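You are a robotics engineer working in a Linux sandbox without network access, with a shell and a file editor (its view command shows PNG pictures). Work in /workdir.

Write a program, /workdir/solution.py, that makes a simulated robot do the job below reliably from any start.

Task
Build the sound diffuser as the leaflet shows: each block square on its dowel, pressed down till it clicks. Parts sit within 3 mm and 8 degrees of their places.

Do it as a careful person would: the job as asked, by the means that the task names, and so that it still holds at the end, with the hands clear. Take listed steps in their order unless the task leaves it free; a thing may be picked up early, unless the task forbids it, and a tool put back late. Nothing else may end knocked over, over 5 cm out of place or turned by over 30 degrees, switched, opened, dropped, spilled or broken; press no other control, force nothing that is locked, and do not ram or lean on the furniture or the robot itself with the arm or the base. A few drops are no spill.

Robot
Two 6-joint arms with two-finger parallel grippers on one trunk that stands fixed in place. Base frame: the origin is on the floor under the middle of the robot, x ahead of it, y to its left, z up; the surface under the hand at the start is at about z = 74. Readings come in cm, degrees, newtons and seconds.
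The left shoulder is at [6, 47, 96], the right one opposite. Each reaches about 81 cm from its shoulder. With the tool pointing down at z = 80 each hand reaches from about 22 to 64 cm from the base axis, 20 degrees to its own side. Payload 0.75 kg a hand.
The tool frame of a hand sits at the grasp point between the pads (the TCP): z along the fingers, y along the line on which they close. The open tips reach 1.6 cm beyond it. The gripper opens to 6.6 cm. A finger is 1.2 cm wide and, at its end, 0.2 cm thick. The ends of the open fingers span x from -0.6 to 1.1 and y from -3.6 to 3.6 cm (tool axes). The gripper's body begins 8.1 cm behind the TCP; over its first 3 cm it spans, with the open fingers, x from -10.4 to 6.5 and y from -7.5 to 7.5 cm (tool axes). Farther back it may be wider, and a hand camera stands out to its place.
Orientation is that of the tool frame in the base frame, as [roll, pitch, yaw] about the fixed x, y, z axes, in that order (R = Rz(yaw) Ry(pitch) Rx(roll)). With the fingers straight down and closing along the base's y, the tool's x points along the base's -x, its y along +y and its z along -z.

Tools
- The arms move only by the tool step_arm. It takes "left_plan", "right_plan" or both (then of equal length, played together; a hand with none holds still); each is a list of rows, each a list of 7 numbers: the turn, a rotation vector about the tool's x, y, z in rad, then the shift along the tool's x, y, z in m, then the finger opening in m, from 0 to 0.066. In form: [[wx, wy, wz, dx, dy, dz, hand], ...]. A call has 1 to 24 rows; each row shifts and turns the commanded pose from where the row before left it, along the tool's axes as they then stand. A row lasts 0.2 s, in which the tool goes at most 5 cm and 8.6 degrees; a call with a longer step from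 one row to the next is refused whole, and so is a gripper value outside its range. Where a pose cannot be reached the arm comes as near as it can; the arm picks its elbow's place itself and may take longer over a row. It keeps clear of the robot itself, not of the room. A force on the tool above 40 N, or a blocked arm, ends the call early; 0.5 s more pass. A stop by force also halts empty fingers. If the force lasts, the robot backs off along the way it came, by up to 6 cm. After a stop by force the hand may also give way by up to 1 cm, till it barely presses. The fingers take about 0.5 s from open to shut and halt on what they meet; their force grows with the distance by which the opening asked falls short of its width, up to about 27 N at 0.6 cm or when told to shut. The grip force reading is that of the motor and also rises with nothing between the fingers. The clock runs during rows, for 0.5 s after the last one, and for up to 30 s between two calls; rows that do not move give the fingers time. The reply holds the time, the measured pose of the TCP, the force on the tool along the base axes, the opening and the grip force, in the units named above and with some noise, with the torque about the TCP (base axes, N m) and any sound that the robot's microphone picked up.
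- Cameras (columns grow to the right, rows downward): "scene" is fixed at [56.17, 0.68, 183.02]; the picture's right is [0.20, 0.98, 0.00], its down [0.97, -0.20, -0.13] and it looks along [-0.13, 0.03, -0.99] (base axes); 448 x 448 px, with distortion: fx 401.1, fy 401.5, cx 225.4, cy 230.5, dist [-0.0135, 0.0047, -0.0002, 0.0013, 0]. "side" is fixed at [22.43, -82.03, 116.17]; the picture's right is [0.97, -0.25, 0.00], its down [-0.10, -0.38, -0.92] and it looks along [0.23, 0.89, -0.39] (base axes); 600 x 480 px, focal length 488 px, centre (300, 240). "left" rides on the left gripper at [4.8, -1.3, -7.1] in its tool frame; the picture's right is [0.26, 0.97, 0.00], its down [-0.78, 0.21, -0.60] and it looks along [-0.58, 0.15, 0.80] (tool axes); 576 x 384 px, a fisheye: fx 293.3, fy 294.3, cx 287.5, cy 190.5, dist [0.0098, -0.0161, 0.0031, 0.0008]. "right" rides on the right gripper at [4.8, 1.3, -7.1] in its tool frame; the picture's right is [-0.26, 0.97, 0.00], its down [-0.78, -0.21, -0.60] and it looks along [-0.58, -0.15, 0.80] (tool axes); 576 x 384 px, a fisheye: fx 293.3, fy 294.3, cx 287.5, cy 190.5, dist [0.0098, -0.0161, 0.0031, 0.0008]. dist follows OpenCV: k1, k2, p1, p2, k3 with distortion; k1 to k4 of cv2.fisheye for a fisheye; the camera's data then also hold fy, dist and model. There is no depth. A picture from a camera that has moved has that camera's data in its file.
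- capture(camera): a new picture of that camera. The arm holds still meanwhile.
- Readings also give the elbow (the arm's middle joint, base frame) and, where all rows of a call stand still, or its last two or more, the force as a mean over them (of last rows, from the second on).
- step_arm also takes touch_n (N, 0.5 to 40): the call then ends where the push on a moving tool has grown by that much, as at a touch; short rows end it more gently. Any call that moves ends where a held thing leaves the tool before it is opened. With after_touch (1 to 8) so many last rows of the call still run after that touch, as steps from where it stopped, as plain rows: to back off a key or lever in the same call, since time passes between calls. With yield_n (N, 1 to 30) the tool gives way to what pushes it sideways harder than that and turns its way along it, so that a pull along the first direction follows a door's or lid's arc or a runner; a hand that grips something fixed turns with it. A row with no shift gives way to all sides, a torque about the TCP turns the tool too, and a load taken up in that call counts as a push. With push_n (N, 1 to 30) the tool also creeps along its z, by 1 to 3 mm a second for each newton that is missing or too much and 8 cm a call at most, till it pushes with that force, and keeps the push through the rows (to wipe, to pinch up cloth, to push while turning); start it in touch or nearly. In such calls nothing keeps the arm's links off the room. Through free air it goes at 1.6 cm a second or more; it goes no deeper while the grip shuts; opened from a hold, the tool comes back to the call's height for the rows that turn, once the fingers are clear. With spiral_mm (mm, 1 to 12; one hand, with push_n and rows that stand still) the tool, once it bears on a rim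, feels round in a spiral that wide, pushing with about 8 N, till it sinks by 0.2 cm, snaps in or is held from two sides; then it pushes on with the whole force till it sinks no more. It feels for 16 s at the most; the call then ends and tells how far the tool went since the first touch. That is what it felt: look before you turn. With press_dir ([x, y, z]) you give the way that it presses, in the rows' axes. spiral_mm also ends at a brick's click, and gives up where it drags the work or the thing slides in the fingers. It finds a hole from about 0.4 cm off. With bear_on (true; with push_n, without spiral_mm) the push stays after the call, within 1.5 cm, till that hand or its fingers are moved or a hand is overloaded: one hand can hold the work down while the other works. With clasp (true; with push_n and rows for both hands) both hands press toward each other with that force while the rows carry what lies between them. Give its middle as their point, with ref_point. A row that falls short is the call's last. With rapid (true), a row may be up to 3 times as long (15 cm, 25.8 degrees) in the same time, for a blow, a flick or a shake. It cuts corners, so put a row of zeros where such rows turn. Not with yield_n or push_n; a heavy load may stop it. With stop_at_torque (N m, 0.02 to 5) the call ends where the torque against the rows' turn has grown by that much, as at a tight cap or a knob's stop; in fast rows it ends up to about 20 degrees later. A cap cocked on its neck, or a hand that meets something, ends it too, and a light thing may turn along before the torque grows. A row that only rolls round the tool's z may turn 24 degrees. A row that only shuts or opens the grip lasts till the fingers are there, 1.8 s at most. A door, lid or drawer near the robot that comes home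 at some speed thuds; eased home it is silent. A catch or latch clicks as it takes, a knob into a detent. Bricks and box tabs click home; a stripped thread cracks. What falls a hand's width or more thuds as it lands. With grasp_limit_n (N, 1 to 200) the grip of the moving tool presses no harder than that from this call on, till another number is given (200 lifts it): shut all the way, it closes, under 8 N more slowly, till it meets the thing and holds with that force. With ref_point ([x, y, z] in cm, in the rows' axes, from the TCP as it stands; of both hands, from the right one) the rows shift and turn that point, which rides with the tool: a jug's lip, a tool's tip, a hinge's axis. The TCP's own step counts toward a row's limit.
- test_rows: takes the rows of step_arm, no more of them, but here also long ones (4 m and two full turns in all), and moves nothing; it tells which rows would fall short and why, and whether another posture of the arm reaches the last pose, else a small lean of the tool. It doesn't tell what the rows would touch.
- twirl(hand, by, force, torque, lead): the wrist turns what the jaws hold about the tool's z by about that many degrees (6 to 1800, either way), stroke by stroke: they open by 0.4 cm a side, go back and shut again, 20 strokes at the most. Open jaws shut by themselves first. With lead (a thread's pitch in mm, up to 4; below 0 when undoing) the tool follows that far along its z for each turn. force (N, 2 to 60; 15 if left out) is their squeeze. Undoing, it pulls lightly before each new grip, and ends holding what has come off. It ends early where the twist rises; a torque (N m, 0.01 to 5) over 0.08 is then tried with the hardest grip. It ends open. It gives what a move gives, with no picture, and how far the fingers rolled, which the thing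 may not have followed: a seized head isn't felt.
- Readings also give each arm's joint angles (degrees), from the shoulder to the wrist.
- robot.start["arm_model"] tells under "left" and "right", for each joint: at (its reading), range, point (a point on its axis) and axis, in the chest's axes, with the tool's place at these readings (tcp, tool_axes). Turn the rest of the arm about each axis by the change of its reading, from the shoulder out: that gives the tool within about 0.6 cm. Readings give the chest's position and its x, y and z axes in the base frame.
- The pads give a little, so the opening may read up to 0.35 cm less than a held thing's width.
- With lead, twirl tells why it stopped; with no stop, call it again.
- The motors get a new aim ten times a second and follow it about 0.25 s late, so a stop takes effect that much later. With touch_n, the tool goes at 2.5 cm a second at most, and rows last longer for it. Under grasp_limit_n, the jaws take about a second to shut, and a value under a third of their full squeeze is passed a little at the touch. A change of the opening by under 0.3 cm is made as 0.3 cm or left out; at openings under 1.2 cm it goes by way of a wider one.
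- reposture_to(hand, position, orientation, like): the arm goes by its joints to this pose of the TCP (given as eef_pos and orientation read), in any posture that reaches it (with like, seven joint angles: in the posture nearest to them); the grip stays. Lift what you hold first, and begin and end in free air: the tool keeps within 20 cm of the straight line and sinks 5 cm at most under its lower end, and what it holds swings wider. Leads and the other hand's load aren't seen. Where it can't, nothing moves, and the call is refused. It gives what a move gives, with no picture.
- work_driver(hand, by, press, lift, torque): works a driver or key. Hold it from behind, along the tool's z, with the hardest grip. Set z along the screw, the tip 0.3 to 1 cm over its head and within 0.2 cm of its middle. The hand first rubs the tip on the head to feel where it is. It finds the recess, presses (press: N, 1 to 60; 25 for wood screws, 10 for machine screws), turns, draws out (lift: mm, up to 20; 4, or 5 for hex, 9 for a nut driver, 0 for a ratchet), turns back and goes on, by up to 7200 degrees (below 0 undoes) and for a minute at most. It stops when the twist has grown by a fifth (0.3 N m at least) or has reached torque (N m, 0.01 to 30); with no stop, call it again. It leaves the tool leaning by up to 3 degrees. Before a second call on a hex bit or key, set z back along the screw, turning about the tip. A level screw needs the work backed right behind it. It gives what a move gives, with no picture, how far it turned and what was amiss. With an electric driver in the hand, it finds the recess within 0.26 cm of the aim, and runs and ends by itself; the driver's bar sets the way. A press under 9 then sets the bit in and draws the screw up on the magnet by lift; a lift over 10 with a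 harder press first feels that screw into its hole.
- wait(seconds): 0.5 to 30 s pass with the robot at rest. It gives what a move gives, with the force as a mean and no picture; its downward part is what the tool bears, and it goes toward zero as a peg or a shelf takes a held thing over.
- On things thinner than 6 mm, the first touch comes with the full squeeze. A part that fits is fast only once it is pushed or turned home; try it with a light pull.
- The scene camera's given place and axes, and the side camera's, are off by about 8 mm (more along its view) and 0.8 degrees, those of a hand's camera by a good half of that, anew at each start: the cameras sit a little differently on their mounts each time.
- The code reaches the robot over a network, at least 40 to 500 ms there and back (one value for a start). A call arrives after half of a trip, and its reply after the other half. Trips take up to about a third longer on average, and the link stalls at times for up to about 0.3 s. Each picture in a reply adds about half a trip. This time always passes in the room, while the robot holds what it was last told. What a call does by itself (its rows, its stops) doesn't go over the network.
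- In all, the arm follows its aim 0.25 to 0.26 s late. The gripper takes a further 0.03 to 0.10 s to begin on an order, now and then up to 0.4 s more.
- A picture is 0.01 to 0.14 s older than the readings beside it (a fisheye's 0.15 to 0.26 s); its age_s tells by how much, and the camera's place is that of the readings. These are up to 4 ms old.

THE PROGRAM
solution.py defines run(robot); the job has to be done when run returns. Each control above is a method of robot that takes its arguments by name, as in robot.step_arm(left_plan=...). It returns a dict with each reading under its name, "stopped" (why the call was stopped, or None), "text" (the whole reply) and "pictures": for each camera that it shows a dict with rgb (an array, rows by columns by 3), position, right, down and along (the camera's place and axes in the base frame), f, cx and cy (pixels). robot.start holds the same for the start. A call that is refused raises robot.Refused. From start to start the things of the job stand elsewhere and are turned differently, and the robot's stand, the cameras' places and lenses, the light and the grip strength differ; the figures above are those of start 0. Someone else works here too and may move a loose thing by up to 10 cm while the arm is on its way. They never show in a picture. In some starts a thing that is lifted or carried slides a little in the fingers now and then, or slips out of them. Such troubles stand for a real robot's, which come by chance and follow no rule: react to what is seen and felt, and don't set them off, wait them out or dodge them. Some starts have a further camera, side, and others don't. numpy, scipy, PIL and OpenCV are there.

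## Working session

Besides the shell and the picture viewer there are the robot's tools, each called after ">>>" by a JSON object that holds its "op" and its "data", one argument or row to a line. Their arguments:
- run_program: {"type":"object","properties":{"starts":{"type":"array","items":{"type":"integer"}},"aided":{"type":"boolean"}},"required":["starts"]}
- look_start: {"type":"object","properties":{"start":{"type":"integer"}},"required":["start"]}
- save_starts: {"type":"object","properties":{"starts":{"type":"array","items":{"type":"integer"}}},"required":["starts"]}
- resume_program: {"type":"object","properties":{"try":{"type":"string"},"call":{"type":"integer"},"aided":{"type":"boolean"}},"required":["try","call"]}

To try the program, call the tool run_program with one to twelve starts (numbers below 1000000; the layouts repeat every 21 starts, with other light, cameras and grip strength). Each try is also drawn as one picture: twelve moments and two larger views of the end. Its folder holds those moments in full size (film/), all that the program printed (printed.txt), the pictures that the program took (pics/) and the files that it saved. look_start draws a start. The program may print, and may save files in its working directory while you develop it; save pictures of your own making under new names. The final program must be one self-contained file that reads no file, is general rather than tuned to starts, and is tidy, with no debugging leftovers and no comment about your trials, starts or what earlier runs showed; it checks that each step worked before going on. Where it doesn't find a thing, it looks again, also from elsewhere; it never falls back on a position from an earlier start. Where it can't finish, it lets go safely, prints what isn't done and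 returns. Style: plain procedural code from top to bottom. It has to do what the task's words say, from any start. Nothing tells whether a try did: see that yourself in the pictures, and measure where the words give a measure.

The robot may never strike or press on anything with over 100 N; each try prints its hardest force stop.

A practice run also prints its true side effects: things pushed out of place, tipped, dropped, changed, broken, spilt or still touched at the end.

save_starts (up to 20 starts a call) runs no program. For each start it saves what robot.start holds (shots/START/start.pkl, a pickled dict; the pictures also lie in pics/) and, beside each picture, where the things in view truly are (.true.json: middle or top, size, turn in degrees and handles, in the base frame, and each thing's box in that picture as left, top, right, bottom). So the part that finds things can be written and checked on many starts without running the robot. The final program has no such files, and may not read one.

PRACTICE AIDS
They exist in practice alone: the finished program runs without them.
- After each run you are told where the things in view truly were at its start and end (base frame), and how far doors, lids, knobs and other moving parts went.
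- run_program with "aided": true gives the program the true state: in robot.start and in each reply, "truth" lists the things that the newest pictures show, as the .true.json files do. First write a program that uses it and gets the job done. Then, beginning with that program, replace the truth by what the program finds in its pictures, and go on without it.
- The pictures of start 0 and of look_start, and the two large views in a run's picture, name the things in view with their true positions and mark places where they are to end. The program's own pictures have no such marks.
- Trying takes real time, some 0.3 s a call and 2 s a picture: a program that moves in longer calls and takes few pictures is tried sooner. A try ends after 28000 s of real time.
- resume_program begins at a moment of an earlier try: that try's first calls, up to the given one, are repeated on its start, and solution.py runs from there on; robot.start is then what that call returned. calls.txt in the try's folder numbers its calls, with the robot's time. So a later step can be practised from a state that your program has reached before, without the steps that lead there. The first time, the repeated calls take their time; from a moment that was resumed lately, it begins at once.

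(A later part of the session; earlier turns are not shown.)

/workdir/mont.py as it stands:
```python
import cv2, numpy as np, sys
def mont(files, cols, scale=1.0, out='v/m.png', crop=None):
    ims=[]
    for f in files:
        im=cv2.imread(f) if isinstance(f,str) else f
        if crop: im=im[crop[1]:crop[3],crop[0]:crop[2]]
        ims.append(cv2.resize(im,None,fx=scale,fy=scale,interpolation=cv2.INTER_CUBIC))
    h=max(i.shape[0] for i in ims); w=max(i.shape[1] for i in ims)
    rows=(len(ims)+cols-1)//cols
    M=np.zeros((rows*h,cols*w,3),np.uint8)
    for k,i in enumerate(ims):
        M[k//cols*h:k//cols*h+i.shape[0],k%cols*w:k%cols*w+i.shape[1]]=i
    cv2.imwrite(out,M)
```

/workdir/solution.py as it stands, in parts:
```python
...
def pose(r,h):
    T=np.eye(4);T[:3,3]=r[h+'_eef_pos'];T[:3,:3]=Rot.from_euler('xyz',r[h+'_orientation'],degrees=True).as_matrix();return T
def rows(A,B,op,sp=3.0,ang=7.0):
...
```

```bash
cd /workdir; ls runs/004* runs/004*/pics; head -c 1500 runs/004*/calls.txt
```

```text
runs/004_start2:
calls.txt
film
film.png
log.pkl
pics
printed.txt
solution.py

runs/004_start2/pics:
000_left.json
000_left.png
000_right.json
000_right.png
000_scene.json
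000_scene.png
000_side.json
000_side.png
007_left.json
007_left.png
046_left.json
046_left.png
049_left.json
049_left.png
051_left.json
051_left.png
052_side.json
052_side.png
054_right.json
054_right.png
056_left.json
056_left.png
059_left.json
059_left.png
061_left.json
061_left.png
064_left.json
064_left.png
065_side.json
065_side.png
066_right.json
066_right.png
070_left.json
070_left.png
073_left.json
073_left.png
076_scene.json
076_scene.png
1 1.8 s step_arm
2 2.9 s step_arm
3 4.0 s step_arm
4 5.1 s step_arm
5 6.6 s step_arm
6 7.0 s capture
7 8.3 s step_arm
8 9.4 s step_arm
9 10.5 s step_arm
10 11.6 s step_arm
11 12.8 s step_arm
12 13.9 s step_arm
13 15.0 s step_arm
14 16.1 s step_arm
15 17.3 s step_arm
16 18.4 s step_arm
17 19.5 s step_arm
18 20.7 s step_arm
19 21.8 s step_arm
20 22.9 s step_arm
21 24.0 s step_arm
22 25.1 s step_arm
23 26.3 s step_arm
24 27.5 s step_arm
25 28.6 s step_arm
26 29.7 s step_arm
27 30.8 s step_arm
28 31.9 s step_arm
29 33.1 s step_arm
30 34.3 s step_arm
31 35.4 s step_arm
32 36.5 s step_arm
33 37.6 s step_arm
34 38.7 s step_arm
35 39.8 s step_arm
36 41.0 s step_arm
37 42.1 s step_arm
38 43.4 s step_arm
39 43.9 s capture
40 45.8 s step_arm
41 46.2 s capture
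42 47.9 s step_arm
43 48.3 s capture
44 48.9 s capture
45 49.5 s capture
46 53.2 s step_arm
47 53.6 s capture
48 56.1 s step_arm
49 56.5 s capture
50 60.2 s step_arm
51 60.6 s capture
52 64.2 s step_arm
53 64.6 s capture
54 65.2 s capture
55 65.8 s capture
56 66.3 s test_rows
57 69.8 s step_arm
58 70.2 s capture
59 75.1 s step_arm
60 75.6 s capture
61 77.9 s reposture_to
62 80.0 s reposture_to
63 80.4 s capture
```

```bash
cd /workdir; grep -E "^(go|   |zero)" runs/004*/printed.txt | cut -c1-150 | awk '/^go/{printf "\n%s",$0;next}{printf "%s",$0}' | sed 's/None \[\]//;s/  */ /g' | cut -c1-170 | tail -45; python3 -c "
from mont import *
d='runs/004_start2/pics/'
mont([d+x+'.png' for x in ['007_left','046_left','049_left','051_left','056_left','061_left','064_left','070_left','073_left']],3,1.1,'v/a.png')
mont([cv2.imread(d+'052_side.png')[0:330,80:480],cv2.imread(d+'065_side.png')[0:330,80:480],cv2.imread(d+'054_right.png')[:,250:],cv2.imread(d+'076_scene.png')[50:380,:]],2,2.2,'v/b.png')
"
```

```text
go 0.9s t 1.8 err [-0.11 0.36 0.27] [ 0.3 -0. -0.1] F [-3.0, 3.9, -0.8] [44.0, 24.1, 0.0, 76.9, -0.2, 79.3, 43.9]zero t 2.9 err [-0.07 0.3 0.23] [ 0.2 -0.1 -0.1] F [-2.7,
go 0.8s t 6.6 err [-0.1 0.3 0.4] [ 0.3 -0. -0.1] F [-3.7, 4.2, -0.6] [44.1, 33.5, 0.0, 74.7, -0.2, 72.1, 44.0]
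go 0.6s t 8.3 err [-0.13 0.2 0.36] [ 0.2 -0.1 -0.1] F [-3.2, 4.1, 0.5] [44.1, 33.7, 0.0, 74.4, -0.2, 72.0, 44.0] [42.1 12. 88. ]
go 0.5s t 9.4 err [-0.13 0.09 0.33] [ 0.1 -0.1 -0.1] F [-4.5, 4.0, -0.7] [44.1, 33.9, 0.0, 74.1, -0.2, 72.0, 44.0] [42.2 12. 88. ]
go 0.5s t 10.5 err [-0.18 0.03 0.3 ] [ 0.1 -0.2 -0.1] F [-4.9, 4.4, 0.0] [44.1, 34.1, 0.0, 73.9, -0.2, 72.0, 44.0] [42.3 12. 88. ]
go 0.6s t 11.6 err [-0.14 -0.01 0.35] [-0. -0.2 0. ] F [-4.8, 4.3, 0.1] [44.0, 34.2, 0.0, 73.5, -0.2, 72.1, 44.0] [42.4 12. 88. ]
go 0.5s t 12.8 err [-0.09 -0.03 0.29] [-0. -0.2 0. ] F [-4.6, 3.9, -1.3] [44.0, 34.5, 0.0, 73.1, -0.2, 72.2, 43.9] [42.5 12. 88. ]
go 0.5s t 13.9 err [ 0.03 -0.03 0.31] [-0. -0.2 0. ] F [-4.2, 5.2, -0.3] [43.9, 34.5, 0.0, 73.1, -0.2, 72.3, 43.9] [42.4 12. 88. ]
go 0.5s t 15.0 err [ 0.14 -0.04 0.31] [-0. -0.2 0. ] F [0.3, -0.2, 1.1] [43.9, 34.5, 0.0, 73.0, -0.2, 72.3, 43.9] [42.3 12. 88. ]
go 0.5s t 16.1 err [ 0.22 -0.03 0.28] [ 0.1 -0.2 0. ] F [2.2, -2.0, 0.7] [43.9, 34.5, 0.0, 73.1, -0.2, 72.3, 43.9] [42.2 12. 88. ]
go 0.7s t 17.3 err [0.28 0.02 0.21] [ 0.1 -0.2 0. ] F [1.5, -1.8, 0.4] [44.0, 34.5, 0.0, 73.2, -0.2, 72.3, 43.9] [42.1 12. 88. ]
go 0.5s t 18.4 err [0.26 0.04 0. ] [ 0.2 -0. -0.1] F [2.5, -1.0, 1.5] [44.0, 34.6, 0.0, 73.6, -0.2, 72.0, 44.0] [42. 12. 88.]
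go 0.5s t 19.5 err [ 0.21 0.03 -0.08] [ 0.4 0.1 -0.1] F [2.6, -3.2, 0.3] [44.2, 34.6, 0.0, 73.8, -0.2, 72.0, 44.1] [41.9 12. 88. ]
go 0.5s t 20.7 err [ 0.23 -0.01 -0.16] [ 0.4 0.1 -0.1] F [2.9, -2.2, 1.0] [44.2, 34.6, 0.0, 73.9, -0.2, 71.9, 44.2] [41.8 12. 88. ]
go 0.5s t 21.8 err [ 0.18 0.04 -0.33] [ 0.5 0.3 -0.1] F [3.3, -3.3, -0.1] [44.3, 34.5, 0.0, 74.3, -0.2, 71.8, 44.2] [41.7 12. 88. ]
go 0.7s t 22.9 err [ 0.11 0.01 -0.44] [ 0.6 0.4 -0.1] F [3.5, -3.9, 1.0] [44.3, 34.5, 0.0, 74.5, -0.2, 71.7, 44.2] [41.7 12.1 88. ]
go 0.6s t 24.0 err [ 0.09 -0.07 -0.47] [ 0.7 0.4 -0.1] F [3.2, -3.8, 0.5] [44.3, 34.5, 0.0, 74.6, -0.2, 71.7, 44.2] [41.7 12.2 88. ]
go 0.5s t 25.1 err [ 0. -0.08 -0.65] [ 0.8 0.6 -0.1] F [2.4, -4.0, -0.5] [44.3, 34.5, 0.0, 75.0, -0.2, 71.5, 44.2] [41.7 12.3 88. ]
go 0.5s t 26.3 err [-0.07 -0.1 -0.77] [ 0.9 0.7 -0.1] F [3.7, -3.6, -0.5] [44.3, 34.5, 0.0, 75.3, -0.2, 71.4, 44.2] [41.7 12.4 88. ]
go 0.5s t 27.5 err [-0.07 -0.15 -0.79] [ 0.9 0.7 -0. ] F [4.0, -4.6, 0.2] [44.2, 34.5, 0.0, 75.4, -0.2, 71.4, 44.2] [41.7 12.5 88. ]
go 0.6s t 28.6 err [-0.03 -0.06 -0.78] [ 0.9 0.7 -0. ] F [3.9, -4.1, -0.1] [44.2, 34.4, 0.0, 75.6, -0.2, 71.1, 44.1] [41.7 12.5 87.9]
go 0.5s t 29.7 err [-0.05 -0.05 -0.75] [ 0.9 0.6 -0. ] F [3.4, -3.7, -0.5] [44.2, 34.4, 0.0, 75.8, -0.2, 70.9, 44.1] [41.7 12.5 87.8]
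go 0.5s t 30.8 err [-0.05 -0.04 -0.69] [ 0.8 0.6 -0. ] F [3.6, -4.0, -0.1] [44.2, 34.4, 0.0, 75.9, -0.2, 70.7, 44.1] [41.7 12.5 87.7]
go 0.5s t 31.9 err [-0.01 -0.06 -0.64] [ 0.8 0.5 -0. ] F [3.5, -3.5, 0.0] [44.1, 34.4, 0.0, 76.0, -0.2, 70.5, 44.1] [41.7 12.5 87.6]
go 0.5s t 33.1 err [-0.01 -0.05 -0.55] [ 0.7 0.5 -0. ] F [2.4, -3.2, 0.0] [44.1, 34.4, 0.0, 76.0, -0.2, 70.5, 44.1] [41.7 12.5 87.5]
go 0.7s t 34.3 err [-0.02 -0.04 -0.65] [ 0.7 0.5 -0. ] F [2.8, -1.9, 0.5] [44.1, 34.4, 0.0, 76.1, -0.2, 70.5, 44.1] [41.7 12.5 87.6]
go 0.5s t 35.4 err [-0.02 -0.03 -0.75] [ 0.7 0.5 -0. ] F [2.2, -1.3, -1.5] [44.1, 34.3, 0.0, 76.1, -0.2, 70.5, 44.1] [41.7 12.5 87.7]
go 0.5s t 36.5 err [-0.02 -0.02 -0.84] [ 0.7 0.5 -0. ] F [1.9, -1.3, -0.4] [44.1, 34.3, 0.0, 76.1, -0.2, 70.5, 44.1] [41.7 12.5 87.8]
go 0.5s t 37.6 err [-0.05 0.01 -0.92] [ 0.8 0.5 -0. ] F [1.1, -2.7, -1.9] [44.1, 34.3, 0.0, 76.1, -0.2, 70.5, 44.1] [41.7 12.5 87.9]
go 0.5s t 38.7 err [-0.09 0.07 -1. ] [ 0.9 0.7 -0. ] F [0.0, 0.0, -1.1] [44.1, 34.3, 0.0, 76.1, -0.2, 70.8, 44.1] [41.7 12.5 88. ]
go 0.6s t 39.8 err [-0.12 0.11 -1.07] [ 1. 0.8 -0. ] F [-0.1, -0.3, -1.4] [44.1, 34.3, 0.0, 76.1, -0.2, 71.0, 44.1] [41.7 12.5 88.1]
go 0.5s t 41.0 err [-0.14 0.14 -1.12] [ 1.1 0.9 -0. ] F [0.3, -0.9, -1.9] [44.1, 34.2, 0.0, 76.1, -0.2, 71.1, 44.1] [41.7 12.5 88.2]
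go 0.5s t 42.1 err [-0.13 0.14 -1.19] [ 1.1 0.9 -0. ] F [0.8, -0.3, -1.7] [44.1, 34.2, 0.0, 76.0, -0.2, 71.1, 44.1] [41.7 12.5 88.3]
go 0.6s t 43.4 err [-0.05 0.26 0.37] [ 0.3 0.1 -0. ] F [-4.5, 4.2, 0.6] [44.2, 42.3, 0.0, 66.9, -0.2, 71.1, 44.2]
go 1.0s t 45.8 err [ 0.03 0.2 -0.96] [0.6 0.9 0.5] F [2.7, -4.6, 0.3] [49.1, 42.4, 0.0, 73.0, -23.9, 51.4, 62.2]
go 0.8s t 47.9 err [-0.02 0.37 0.21] [0.2 0.4 0.4] F [-3.5, 4.1, 0.7] [51.5, 47.2, 0.0, 67.2, -42.9, 47.5, 76.4]
go 1.7s t 53.2 err [-0.11 -0.03 0.3 ] [-0. -0.2 0. ] F [-5.4, 3.0, 1.4] [34.8, 38.9, 0.0, 74.7, 31.0, 52.4, -71.5]
go 1.1s t 56.1 err [ 0.05 0.1 -1.71] [0.9 1.5 0.1] F [5.3, -3.8, -0.7] [42.2, 31.2, 0.0, 83.8, 2.9, 36.8, -4.6]
go 1.9s t 60.2 err [-0.07 0.14 -1.69] [1. 1.6 0.3] F [4.3, -2.6, -1.1] [42.3, 31.0, 0.0, 84.0, 2.3, 36.8, -93.7]
go 1.6s t 64.2 err [-0.11 0. -1.55] [0.8 1.4 0.1] F [2.3, -2.0, -2.0] [42.4, 30.9, 0.0, 84.1, 2.6, 36.6, -174.2]
go 1.7s t 69.8 err [-0.04 0.08 -1.4 ] [ 1.1 1. -0.3] F [0.8, -0.1, -2.0] [42.4, 30.8, 0.0, 84.1, 2.2, 36.7, -84.4]
go 2.2s t 75.1 err [-0.01 -0.02 0.31] [-0.1 -0.3 -0.6] F [-3.6, 3.5, 0.1] [44.3, 32.5, 0.0, 72.5, -0.1, 74.7, 43.7]
```

View /workdir/v/a.png

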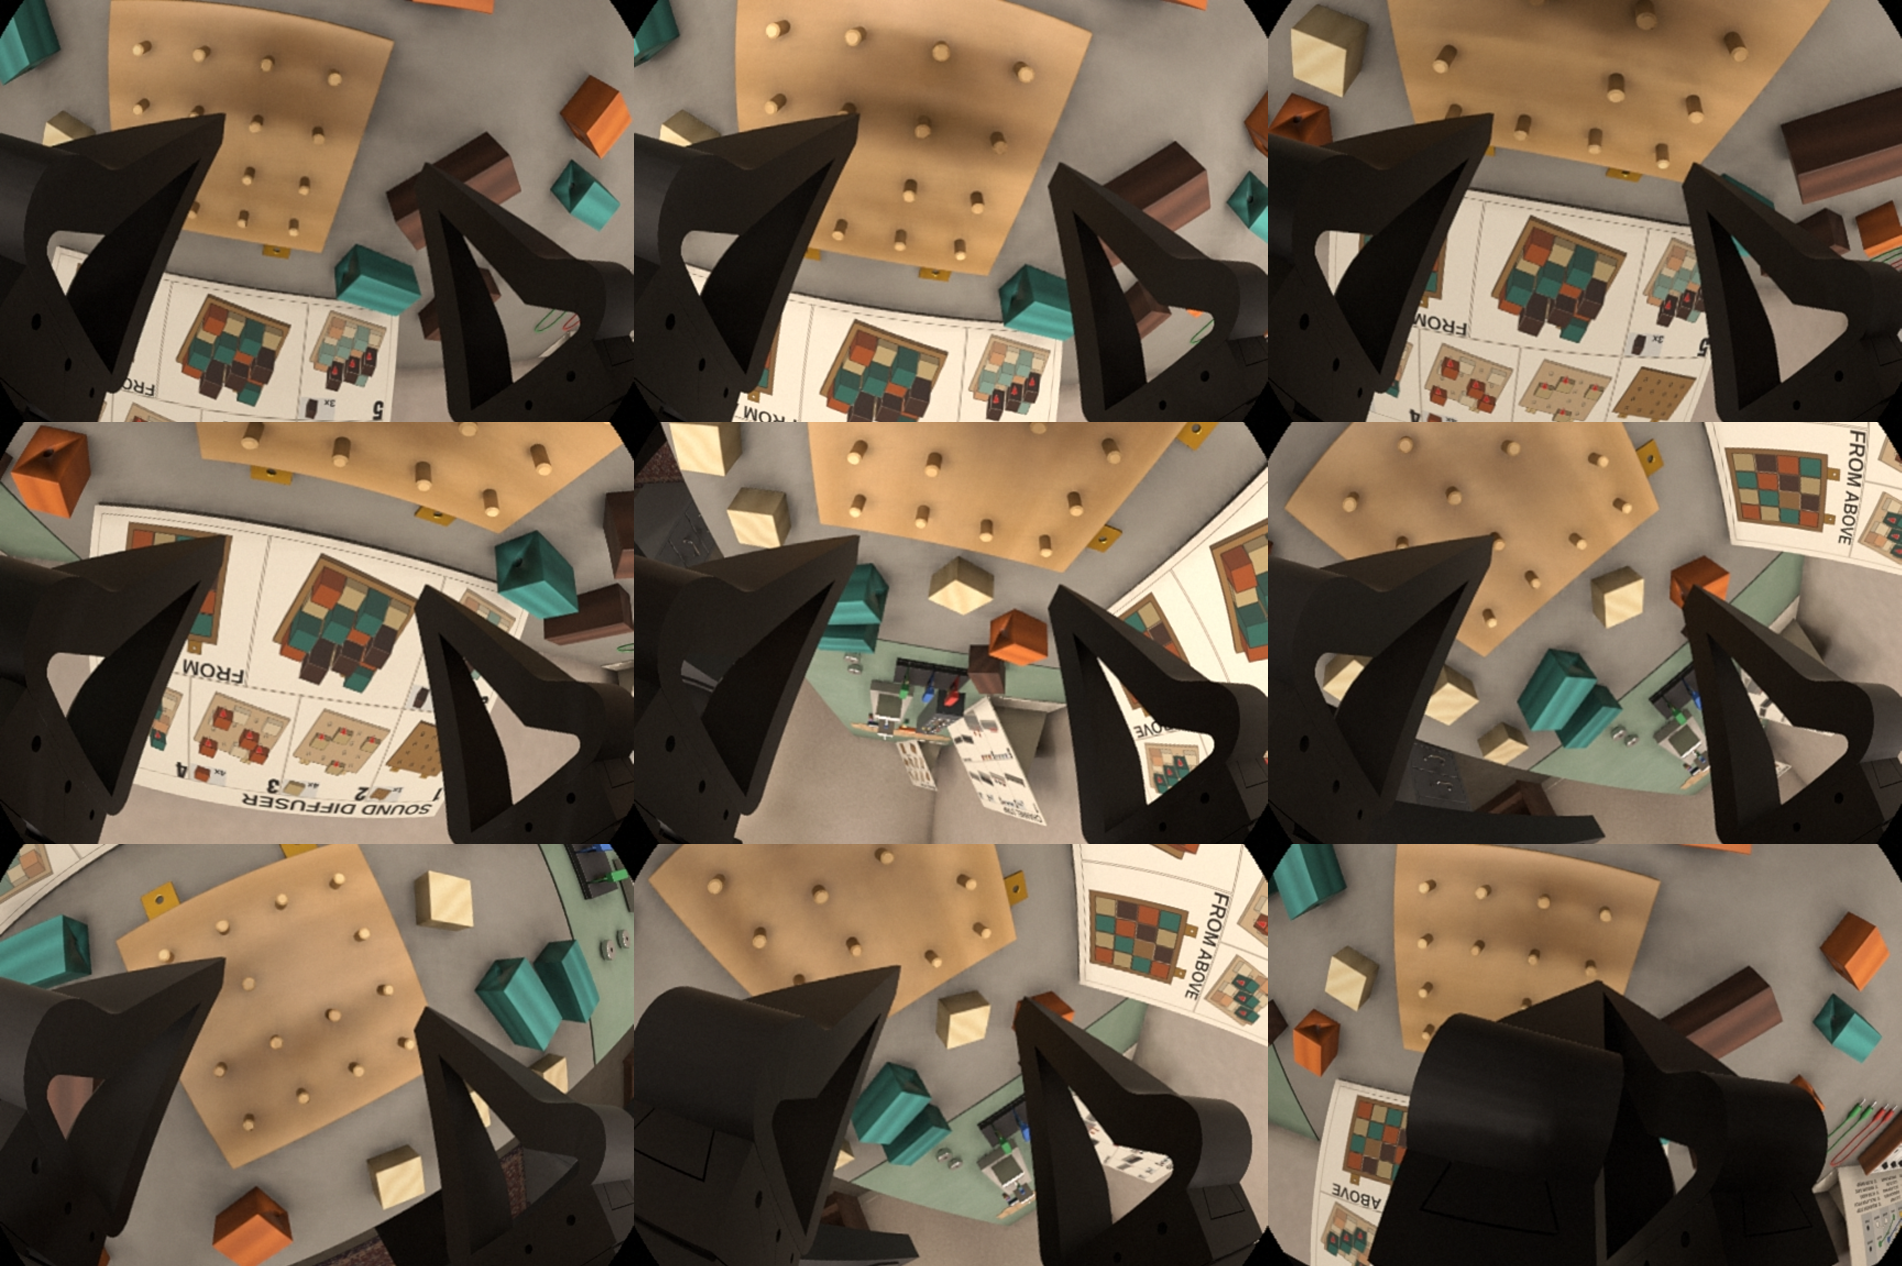

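View /workdir/v/b.png

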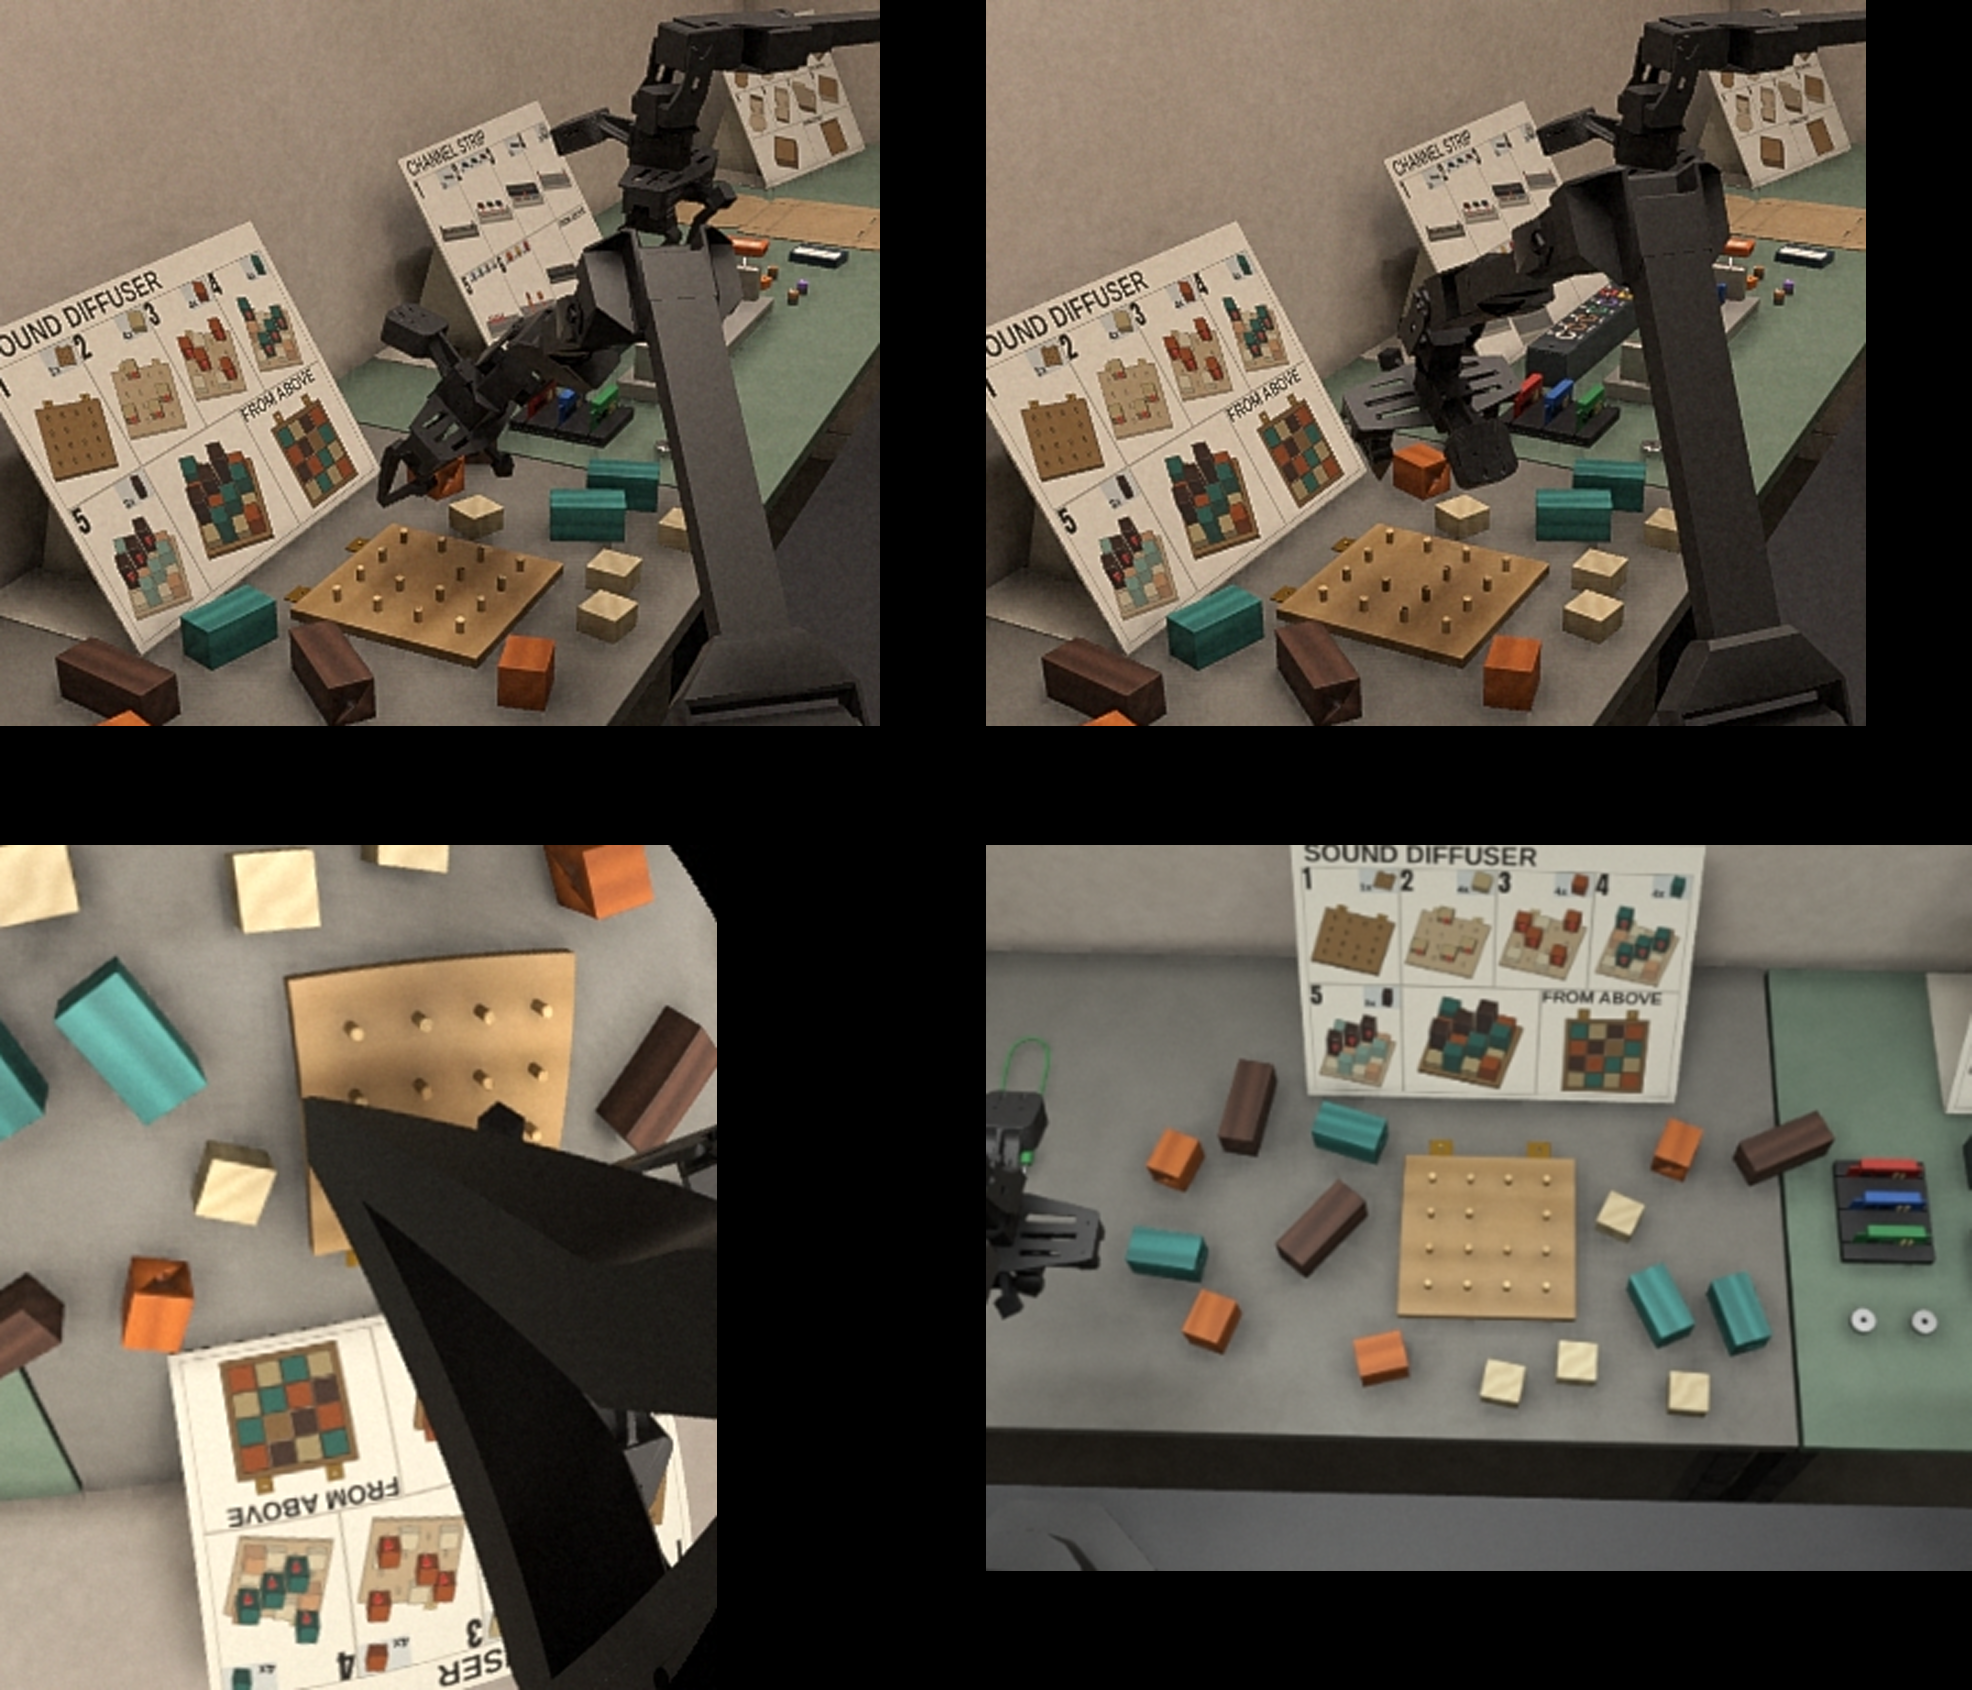

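```bash
cd /workdir; mkdir -p src
cat > src/a_geom.py <<'E'
import numpy as np
import cv2
from scipy.spatial.transform import Rotation

# ---------------------------------------------------------------- geometry (cm, radians)

EX, EY, EZ = np.eye(3)
RAD = np.pi / 180


def rot(w):
    return cv2.Rodrigues(np.asarray(w, float))[0]


def rotvec(R):
    return Rotation.from_matrix(R).as_rotvec()


def frame(R=None, p=(0, 0, 0)):
    T = np.eye(4)
    if R is not None:
        T[:3, :3] = R
    T[:3, 3] = p
    return T


def inv(T):
    return frame(T[:3, :3].T, -T[:3, :3].T @ T[:3, 3])


def apply(T, P):
    return np.asarray(P) @ T[:3, :3].T + T[:3, 3]


def shifted(T, d):
    return frame(T[:3, :3], T[:3, 3] + d)


def nudged(T, d):
    """T shifted by d[:3] and turned by d[3:] about its own origin, both along the outer axes."""
    return frame(rot(d[3:]) @ T[:3, :3], T[:3, 3] + d[:3])


def gap(A, B):
    """The nudge that takes A to B."""
    return np.r_[B[:3, 3] - A[:3, 3], rotvec(B[:3, :3] @ A[:3, :3].T)]


def unit(v):
    return v / (np.linalg.norm(v, axis=-1, keepdims=True) + 1e-12)


def wrap(a, period=2 * np.pi):
    return (a + period / 2) % period - period / 2


def camera_pose(pic):
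    R = np.array([pic["right"], pic["down"], pic["along"]], float).T
    u, _, v = np.linalg.svd(R)
    return frame(u @ v, pic["position"])


def project(pic, P):
    """Pixels of points that are given in the camera's frame."""
    x, y, z = P[..., 0], P[..., 1], P[..., 2]
    k = pic.get("dist", np.zeros(5))
    if pic.get("model") == "fisheye":
        r = np.hypot(x, y) + 1e-12
        t = np.arctan2(r, z)
        t2 = np.minimum(t * t, 2.5)
        s = t * (1 + t2 * (k[0] + t2 * (k[1] + t2 * (k[2] + t2 * k[3])))) / r
        u, v = x * s, y * s
    else:
        z = np.maximum(z, 1e-3)
        x, y = x / z, y / z
        r2 = np.minimum(x * x + y * y, 2.0)
        s = 1 + r2 * (k[0] + r2 * (k[1] + r2 * k[4]))
        u = x * s + 2 * k[2] * x * y + k[3] * (r2 + 2 * x * x)
        v = y * s + 2 * k[3] * x * y + k[2] * (r2 + 2 * y * y)
    return np.stack([pic["f"] * u + pic["cx"], pic.get("fy", pic["f"]) * v + pic["cy"]], -1)


def rays(pic, uv):
    """Unit rays in the camera's frame through these pixels."""
    c = np.array([pic["cx"], pic["cy"]])
    f = np.array([pic["f"], pic.get("fy", pic["f"])])
    m = (uv - c) / f
    for _ in range(5):
        if pic.get("model") == "fisheye":
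            t = np.linalg.norm(m, axis=-1, keepdims=True) + 1e-12
            d = np.concatenate([m / t * np.sin(t), np.cos(t)], -1)
        else:
            d = unit(np.concatenate([m, np.ones_like(m[..., :1])], -1))
        m = m + (uv - project(pic, d)) / f
    return d
E
cat > dev.py <<'E'
import pickle, json, glob, numpy as np, cv2
from mont import mont
def load_src(G):
    for f in sorted(glob.glob('/workdir/src/*.py')):
        exec(compile(open(f).read(),f,'exec'),G)
def shot(i):
    s=pickle.load(open('/workdir/shots/%d/start.pkl'%i,'rb'))
    T={}
    for c in s['pictures']:
        for t in json.load(open('/workdir/shots/%d/pics/000_%s.true.json'%(i,c)))['things']:
            T[(t['name'],tuple(t['centre']))]=t
    return s,list(T.values())
def true_pose(t):
    from scipy.spatial.transform import Rotation as R
    T=np.eye(4);T[:3,3]=t['centre']
    if t['tilt']>45:
        T[:3,:3]=R.from_euler('ZY',[t['yaw'],t['tilt']],degrees=True).as_matrix()
    else:
        T[:3,:3]=R.from_euler('z',t['yaw'],degrees=True).as_matrix()
    return T
np.set_printoptions(precision=2,suppress=True,linewidth=160)
E
cat > t1.py <<'E'
from dev import *
load_src(globals())
# colours per class in scene cam
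rows={}
for i in range(20):
    s,T=shot(i)
    p=s['pictures']['scene'];C=inv(camera_pose(p));im=p['rgb'].astype(float)
    def samp(P):
        uv=np.round(project(p,apply(C,P))).astype(int);uv=np.clip(uv,0,447)
        return im[uv[...,1],uv[...,0]]
    g=np.stack(np.meshgrid(np.arange(30,58,1.),np.arange(-22,45,1.),[74.]),-1).reshape(-1,3)
    c=samp(g);c=c[(c.max(1)>70)&(c.max(1)-c.min(1)<.3*c.max(1))];tab=np.median(c,0)
    out='%2d tab %s'%(i,tab.astype(int))
    for k in ('cr','di','or','te','br'):
        v=np.array([samp(np.array(t['centre'])+[0,0,t['foot_top_z'][1]-t['centre'][2]]+(np.array([0,0,0]))) for t in T if t['name'][:2]==k])
        v=v[v.max(1)-v.min(1)>14]
        if len(v)==0: out+=' '*22; continue
        l=np.log(np.median(v,0)/tab)
        out+=' | %s %5.2f %5.2f %5.2f'%(k,l[1],l[0]-l[1],l[2]-l[1])
    l=np.log(samp(np.array([30,-45,74.]))/tab);out+=' mat %5.2f %5.2f %5.2f'%(l[1],l[0]-l[1],l[2]-l[1])
    print(out)
L=pickle.load(open('runs/004_start2/log.pkl','rb'))
print(L[0]['text'][:300],L[0]['taken'],L[0]['truth'][:2])
E
python3 t1.py
```

```text
 0 tab [115 113 109] | cr  0.38  0.04 -0.16 | di  0.31  0.12 -0.18 | or -0.05  0.48 -0.33 | te  0.03 -0.49  0.04 | br -0.41  0.16 -0.01 mat  0.11 -0.17 -0.07
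 1 tab [163 152 135] | cr  0.39  0.03 -0.15 | di  0.20  0.14 -0.18 | or -0.12  0.46 -0.38 | te  0.06 -0.48  0.03 | br -0.31  0.19 -0.07 mat -1.05  0.02  0.02
 2 tab [110 108 102] | cr  0.52  0.06 -0.18 | di  0.24  0.17 -0.30 | or -0.02  0.53 -0.49 | te  0.12 -0.59  0.01 | br -0.51  0.21 -0.06 mat  0.23 -0.15 -0.08
 3 tab [130 117 105] | cr  0.48  0.03 -0.14 | di  0.15  0.15 -0.25 | or -0.03  0.48 -0.36 | te  0.05 -0.56  0.01 | br -0.42  0.15 -0.03 mat -0.74 -0.04  0.01
 4 tab [156 147 138] | cr  0.31 -0.01 -0.11 | di  0.25  0.15 -0.17 | or  0.01  0.07 -0.01 | te  0.12 -0.37  0.03 | br -0.30  0.19 -0.06 mat  0.13 -0.11 -0.04
 5 tab [127 114 100] | cr -0.08  0.01 -0.01 | di  0.27  0.17 -0.27 | or -0.14  0.21 -0.11 | te  0.03 -0.04 -0.01 | br -0.43  0.20 -0.08 mat -0.31  0.00  0.04
 6 tab [129 125 119] | cr  0.42  0.06 -0.16 | di  0.28  0.13 -0.16 | or -0.07  0.46 -0.37 | te  0.18 -0.54  0.02 | br -0.32  0.15 -0.03 mat  0.19 -0.17 -0.08
 7 tab [128 126 117] | cr  0.38  0.06 -0.16 | di  0.29  0.14 -0.18 | or  0.01  0.45 -0.36 | te  0.18 -0.47  0.02 | br -0.34  0.17 -0.04 mat  0.12 -0.15 -0.08
 8 tab [129 118  96] | cr  0.53  0.03 -0.13 | di  0.25  0.17 -0.25 | or -0.32  0.29 -0.42 | te  0.05 -0.49  0.02 | br -0.48  0.23 -0.06 mat  0.15 -0.14 -0.07
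 9 tab [150 138 123] | cr  0.46  0.03 -0.16 | di  0.21  0.17 -0.23 | or -0.08  0.48 -0.33 | te  0.06 -0.48  0.02 | br -0.44  0.26 -0.10 mat  0.17 -0.13 -0.07
10 tab [96 92 79] | cr  0.55  0.07 -0.15 | di  0.31  0.18 -0.28 | or -0.01  0.54 -0.42 | te  0.11 -0.57  0.02 | br -0.51  0.23 -0.07 mat  0.24 -0.17 -0.07
11 tab [138 124 112] | cr  0.44  0.06 -0.17 | di  0.38  0.13 -0.15 | or -0.07  0.50 -0.35 | te  0.24 -0.44  0.03 | br -0.30  0.14 -0.04 mat  0.10 -0.15 -0.12
12 tab [110 104  97] | cr  0.62  0.05 -0.14 | di  0.25  0.19 -0.28 | or -0.04  0.52 -0.45 | te  0.26 -0.58  0.02 | br -0.51  0.24 -0.09 mat  0.22 -0.15 -0.08
13 tab [129 126 115] | cr  0.29  0.08 -0.17 | di  0.05  0.15 -0.23 | or  0.00  0.35 -0.41 | te  0.05 -0.45  0.03 | br -0.51  0.20 -0.05 mat  0.19 -0.13 -0.05
14 tab [162 150 132] | cr  0.28  0.07 -0.15 | di  0.20  0.15 -0.17 | or -0.09  0.47 -0.35 | te  0.09 -0.44  0.02 | br -0.56  0.20 -0.01 mat -1.16  0.02  0.02
15 tab [131 121 105] | cr  0.36  0.07 -0.18 | di  0.19  0.18 -0.32 | or -0.18  0.45 -0.57 | te  0.13 -0.56  0.02 | br -1.16  0.34 -0.16 mat  0.17 -0.14 -0.07
16 tab [130 121 117] | cr  0.42  0.05 -0.13 | di  0.17  0.13 -0.23 | or -0.02  0.43 -0.33 | te  0.09 -0.47  0.02 | br -0.39  0.15 -0.02 mat  0.12 -0.16 -0.08
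17 tab [146 134 118] | cr  0.40  0.06 -0.15 | di  0.20  0.13 -0.18 | or -0.09  0.45 -0.32 | te  0.11 -0.42  0.03 | br -0.49  0.19 -0.06 mat  0.07 -0.16 -0.09
18 tab [154 138 117] | cr  0.51 -0.00 -0.13 | di  0.27  0.14 -0.16 | or  0.02  0.45 -0.39 | te -0.01 -0.49  0.02 | br -0.37  0.16 -0.02 mat  0.10 -0.15 -0.08
19 tab [112 109  98] | cr  0.51  0.05 -0.12 | di  0.29  0.18 -0.32 | or -0.18  0.56 -0.49 | te  0.17 -0.50  0.02 | br -0.40  0.19 -0.09 mat  0.22 -0.14 -0.05
taken  [{'name': 'diffuser board', 'centre': [49.5, 7.0, 74.6], 'size': [19.0, 21.4, 1.2], 'yaw': -90.0, 'tilt': 0, 'foot_top_z': [74.0, 75.2]}, {'name': 'cream diffuser block', 'centre': [31.3, 5.2, 75.2], 'size': [4.0, 4.0, 2.5], 'yaw': -10.0, 'tilt': 0, 'foot_top_z': [74.0, 76.5]}]
```

```bash
cd /workdir; cat > src/b_kin.py <<'E'


# ---------------------------------------------------------------- arm kinematics

HANDS = ("left", "right")
ARMS = {}


def rz(a):
    c, s, o = np.cos(a), np.sin(a), np.zeros_like(a)
    return np.stack([c, -s, o, s, c, o, o, o, o + 1], -1).reshape(np.shape(a) + (3, 3))


def ry(a):
    c, s, o = np.cos(a), np.sin(a), np.zeros_like(a)
    return np.stack([c, o, s, o, o + 1, o, -s, o, c], -1).reshape(np.shape(a) + (3, 3))


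def frames(R, p):
    T = np.zeros(np.broadcast_shapes(np.shape(R)[:-2], np.shape(p)[:-1]) + (4, 4))
    T[..., :3, :3], T[..., :3, 3], T[..., 3, 3] = R, p, 1
    return T


def learn_arm(start, hand):
    m = start["arm_model"][hand]
    p = np.array(m["point"], float)
    upper = p[3] - p[1]
    moving = [0, 1, 3, 4, 5, 6]
    return {
        "name": hand,
        "sign": np.sign(m["axis"][0][2]),
        "shoulder": p[1] + start["chest position"],
        "upper": np.linalg.norm(upper),
        "crook": np.arctan2(np.hypot(*upper[:2]), upper[2]) - m["at"][1] * RAD,
        "fore": np.linalg.norm(p[5] - p[3]),
        "hand": np.linalg.norm(np.array(m["tcp"]) - p[5]),
        "range": np.array(m["range"], float)[moving] * RAD,
    }


def links(arm, q):
    """Elbow, wrist and tool frame for joint angles q (any number of sets)."""
    q = np.asarray(q, float)
    s = arm["sign"]
    base = rz(s * q[..., 0])
    elbow = arm["shoulder"] + arm["upper"] * (base @ ry(q[..., 1] + arm["crook"]))[..., 2]
    fore = base @ ry(q[..., 1] + q[..., 2])
    wrist = elbow + arm["fore"] * fore[..., 2]
    R = fore @ rz(s * q[..., 3]) @ ry(q[..., 4]) @ rz(s * q[..., 5])
    return elbow, wrist, frames(R, wrist + arm["hand"] * R[..., 2])


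def forward(arm, q):
    return links(arm, q)[2]


def inverse(arm, T):
    """Joint angles for tool frames T (elbow up, wrist bent down), and whether they are comfortable."""
    s, a, b = arm["sign"], arm["upper"], arm["fore"]
    w = T[..., :3, 3] - arm["hand"] * T[..., :3, 2] - arm["shoulder"]
    d = np.linalg.norm(w, axis=-1)
    dd = np.clip(d, 5, a + b - 0.01)
    aim = np.arctan2(np.hypot(w[..., 0], w[..., 1]), w[..., 2])
    up = aim - np.arccos((a * a + dd * dd - b * b) / (2 * a * dd))
    fore = aim + np.arccos((b * b + dd * dd - a * a) / (2 * b * dd))
    swing = np.arctan2(w[..., 1], w[..., 0])
    M = np.swapaxes(rz(swing) @ ry(fore), -1, -2) @ T[..., :3, :3]
    q = np.stack([s * swing, up - arm["crook"], fore - up + arm["crook"],
                  s * np.arctan2(M[..., 1, 2], M[..., 0, 2]),
                  np.arccos(np.clip(M[..., 2, 2], -1, 1)),
                  s * np.arctan2(M[..., 2, 1], -M[..., 2, 0])], -1)
    room = np.minimum(q - arm["range"][:, 0], arm["range"][:, 1] - q)
    room = np.minimum(room.min(-1), np.minimum(q[..., 4] - 8 * RAD, (a + b - d - 0.25) * 12 * RAD))
    return q, room


def read_pose(reply, hand):
    R = Rotation.from_euler("xyz", reply[hand + "_orientation"], degrees=True).as_matrix()
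    return frame(R, reply[hand + "_eef_pos"])


def pointing(p, heading=0.0, tilt=0.0, roll=0.0):
    """Tool frame at p whose fingers lean from straight down toward the heading; the camera trails them."""
    return frames(rz(np.asarray(heading, float)) @ ry(np.pi - np.asarray(tilt, float))
                  @ rz(np.asarray(roll, float)), p)
E
cat > build.py <<'E'
import sys,glob
parts=[open(f).read() for f in sorted(glob.glob('/workdir/src/*.py'))]
for f in sys.argv[1:]: parts.append('\n\n'+open(f).read())
open('/workdir/solution.py','w').write(''.join(parts))
E
cat > e2.py <<'E'
import pickle
def run(robot):
    rng=np.random.default_rng(1)
    log=[]
    for h in HANDS: ARMS[h]=learn_arm(robot.start,h)
    cmd={h:read_pose(robot.start,h) for h in HANDS}
    def play(h,path,op=0.066):
        rows=[]
        for B in path:
            A=cmd[h];D=inv(A)@B
            rows.append([*map(float,rotvec(D[:3,:3])),*map(float,D[:3,3]/100),op]);cmd[h]=B
        while rows:
            r=robot.step_arm(**{h+'_plan':rows[:24]});rows=rows[24:]
        return r
    def jpath(h,q1):
        q0=inverse(ARMS[h],cmd[h])[0]
        n=1
        while True:
            P=forward(ARMS[h],q0+(q1-q0)*np.linspace(0,1,n+1)[:,None])
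            g=np.array([gap(P[i],P[i+1]) for i in range(n)])
            if np.linalg.norm(g[:,:3],axis=1).max()<4 and np.linalg.norm(g[:,3:],axis=1).max()<8*RAD and abs(q1-q0).max()/n<10*RAD: return P[1:]
            n+=1
    G=np.array([[0,3.6,1.6],[0,-3.6,1.6],[6.5,0,-7],[-11,2,-9],[-11,-2,-9],[0,7.5,-8],[0,-7.5,-8]])
    for h in HANDS:
        s=-ARMS[h]['sign']
        play(h,jpath(h,inverse(ARMS[h],pointing([25,s*50,105]))[0]))
    log.append(dict(scene=robot.capture(camera='scene')))
    for h in HANDS:
        s=-ARMS[h]['sign']
        play(h,jpath(h,inverse(ARMS[h],pointing([40,s*20,95]))[0]))
        k=0
        while k<26:
            T=pointing([rng.uniform(32,56),s*rng.uniform(-8,30),rng.uniform(83,92)],rng.uniform(-180,180)*RAD,rng.uniform(-45,35)*RAD)
            q,room=inverse(ARMS[h],T)
            if room<5*RAD: continue
            ax=T[:3,:3]@[-.58,0,.8];c=apply(T,[4.8,0,-7.1]);hit=c+ax*(74-c[2])/ax[2]
            if ax[2]>-.45 or not(36<hit[0]<58 and abs(hit[1]-5)<22): continue
            P=jpath(h,q)
            W=np.array([apply(p,G) for p in P])
            if W[...,2].min()<82.5 or W[...,0].max()>61: continue
            r=play(h,P)
            p=robot.capture(camera=h)
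            log.append(dict(h=h,r=r,cmd=cmd[h],pic=p['pictures'][h]));k+=1
        play(h,jpath(h,inverse(ARMS[h],pointing([40,s*20,100]))[0]))
        play(h,jpath(h,inverse(ARMS[h],pointing([25,s*50,105]))[0]))
    pickle.dump(dict(log=log,start=robot.start),open('log.pkl','wb'))
E
python3 build.py e2.py; cat > t1.py <<'E'
from dev import *
load_src(globals())
for i in range(3):
  s,T=shot(i)
  for h in HANDS:
    a=learn_arm(s,h);q=np.array(s[h+'_joint angles'])[[0,1,3,4,5,6]]*RAD
    g=gap(forward(a,q),read_pose(s,h));print(g[:3],g[3:]/RAD,(inverse(a,read_pose(s,h))[0]-q)/RAD,a['upper'],a['fore'],a['hand'],a['crook']/RAD)
L=pickle.load(open('runs/004_start2/log.pkl','rb'))
a=learn_arm(s,'left')
for l in L:
  if 'r' in l:
    r=l['r'];q=np.array(r['left_joint angles'])[[0,1,3,4,5,6]]*RAD
    print((inverse(a,read_pose(r,'left'))[0]-q)/RAD, (inv(read_pose(r,'left'))@camera_pose(l['pictures']['left']))[:3,3])
E
python3 t1.py
```

```text
[0.01 0.03 0.  ] [-0.04  0.05  0.11] [-0.07 -0.03  0.03  0.06  0.    0.03] 30.580840407026095 29.99820827982898 19.971534743228922 11.2272971634641
[ 0.06 -0.   -0.  ] [-0.03 -0.02  0.  ] [-0.04  0.08 -0.11 -0.04  0.03 -0.03] 30.579488223317277 30.000329998185016 19.9714471183237 11.222825324840082
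[-0.05 -0.   -0.04] [ 0.   -0.   -0.01] [ 0.05 -0.06  0.17 -0.   -0.11  0.04] 30.584867173162614 30.00563280452522 19.971627374853558 11.219482287030957
[ 0.   -0.   -0.03] [-0.02  0.04  0.  ] [-0.01  0.03  0.02  0.01 -0.01 -0.01] 30.584639935758606 29.999808332721063 19.971301910491462 11.227508803718942
[ 0.04  0.04 -0.02] [ 0.04 -0.03  0.1 ] [-0.05  0.    0.03 -0.05 -0.03  0.04] 30.58944425778278 29.997743248451208 19.971534743228922 11.230284104682935
[0.03 0.07 0.04] [ 0.05 -0.13  0.  ] [ 0.06  0.06 -0.17 -0.07 -0.01  0.06] 30.578466279393414 30.003403140310603 19.971026513426892 11.221458577460869
[-0.01 -0.07  0.1  -0.03 -0.12  0.06] [ 4.68 -1.35 -6.96]
[-0.1  -0.05  0.05  0.05 -0.02 -0.05] [ 4.73 -1.34 -6.98]
[-0.05 -0.04  0.09 -0.07 -0.04  0.14] [ 4.76 -1.25 -7.  ]
[-0.04  0.03 -0.01 -0.09  0.06  0.15] [ 4.75 -1.39 -6.99]
[-0.06 -0.07  0.14  0.13 -0.03 -0.08] [ 4.83 -1.2  -7.04]
[-0.04  0.02  0.02 -0.05 -0.07  0.07] [ 4.82 -1.22 -7.02]
[-0.02  0.03  0.07  0.2  -0.05 -0.25] [ 4.84 -1.26 -7.04]
[-0.01  0.03 -0.06 -0.    0.05  0.06] [ 4.79 -1.3  -7.  ]
[-0.05 -0.05 -0.03  0.07 -0.03 -0.04] [ 4.82 -1.29 -6.99]
[-0.05  0.01  0.1  -0.04 -0.1  -0.02] [ 4.77 -1.29 -7.03]
```

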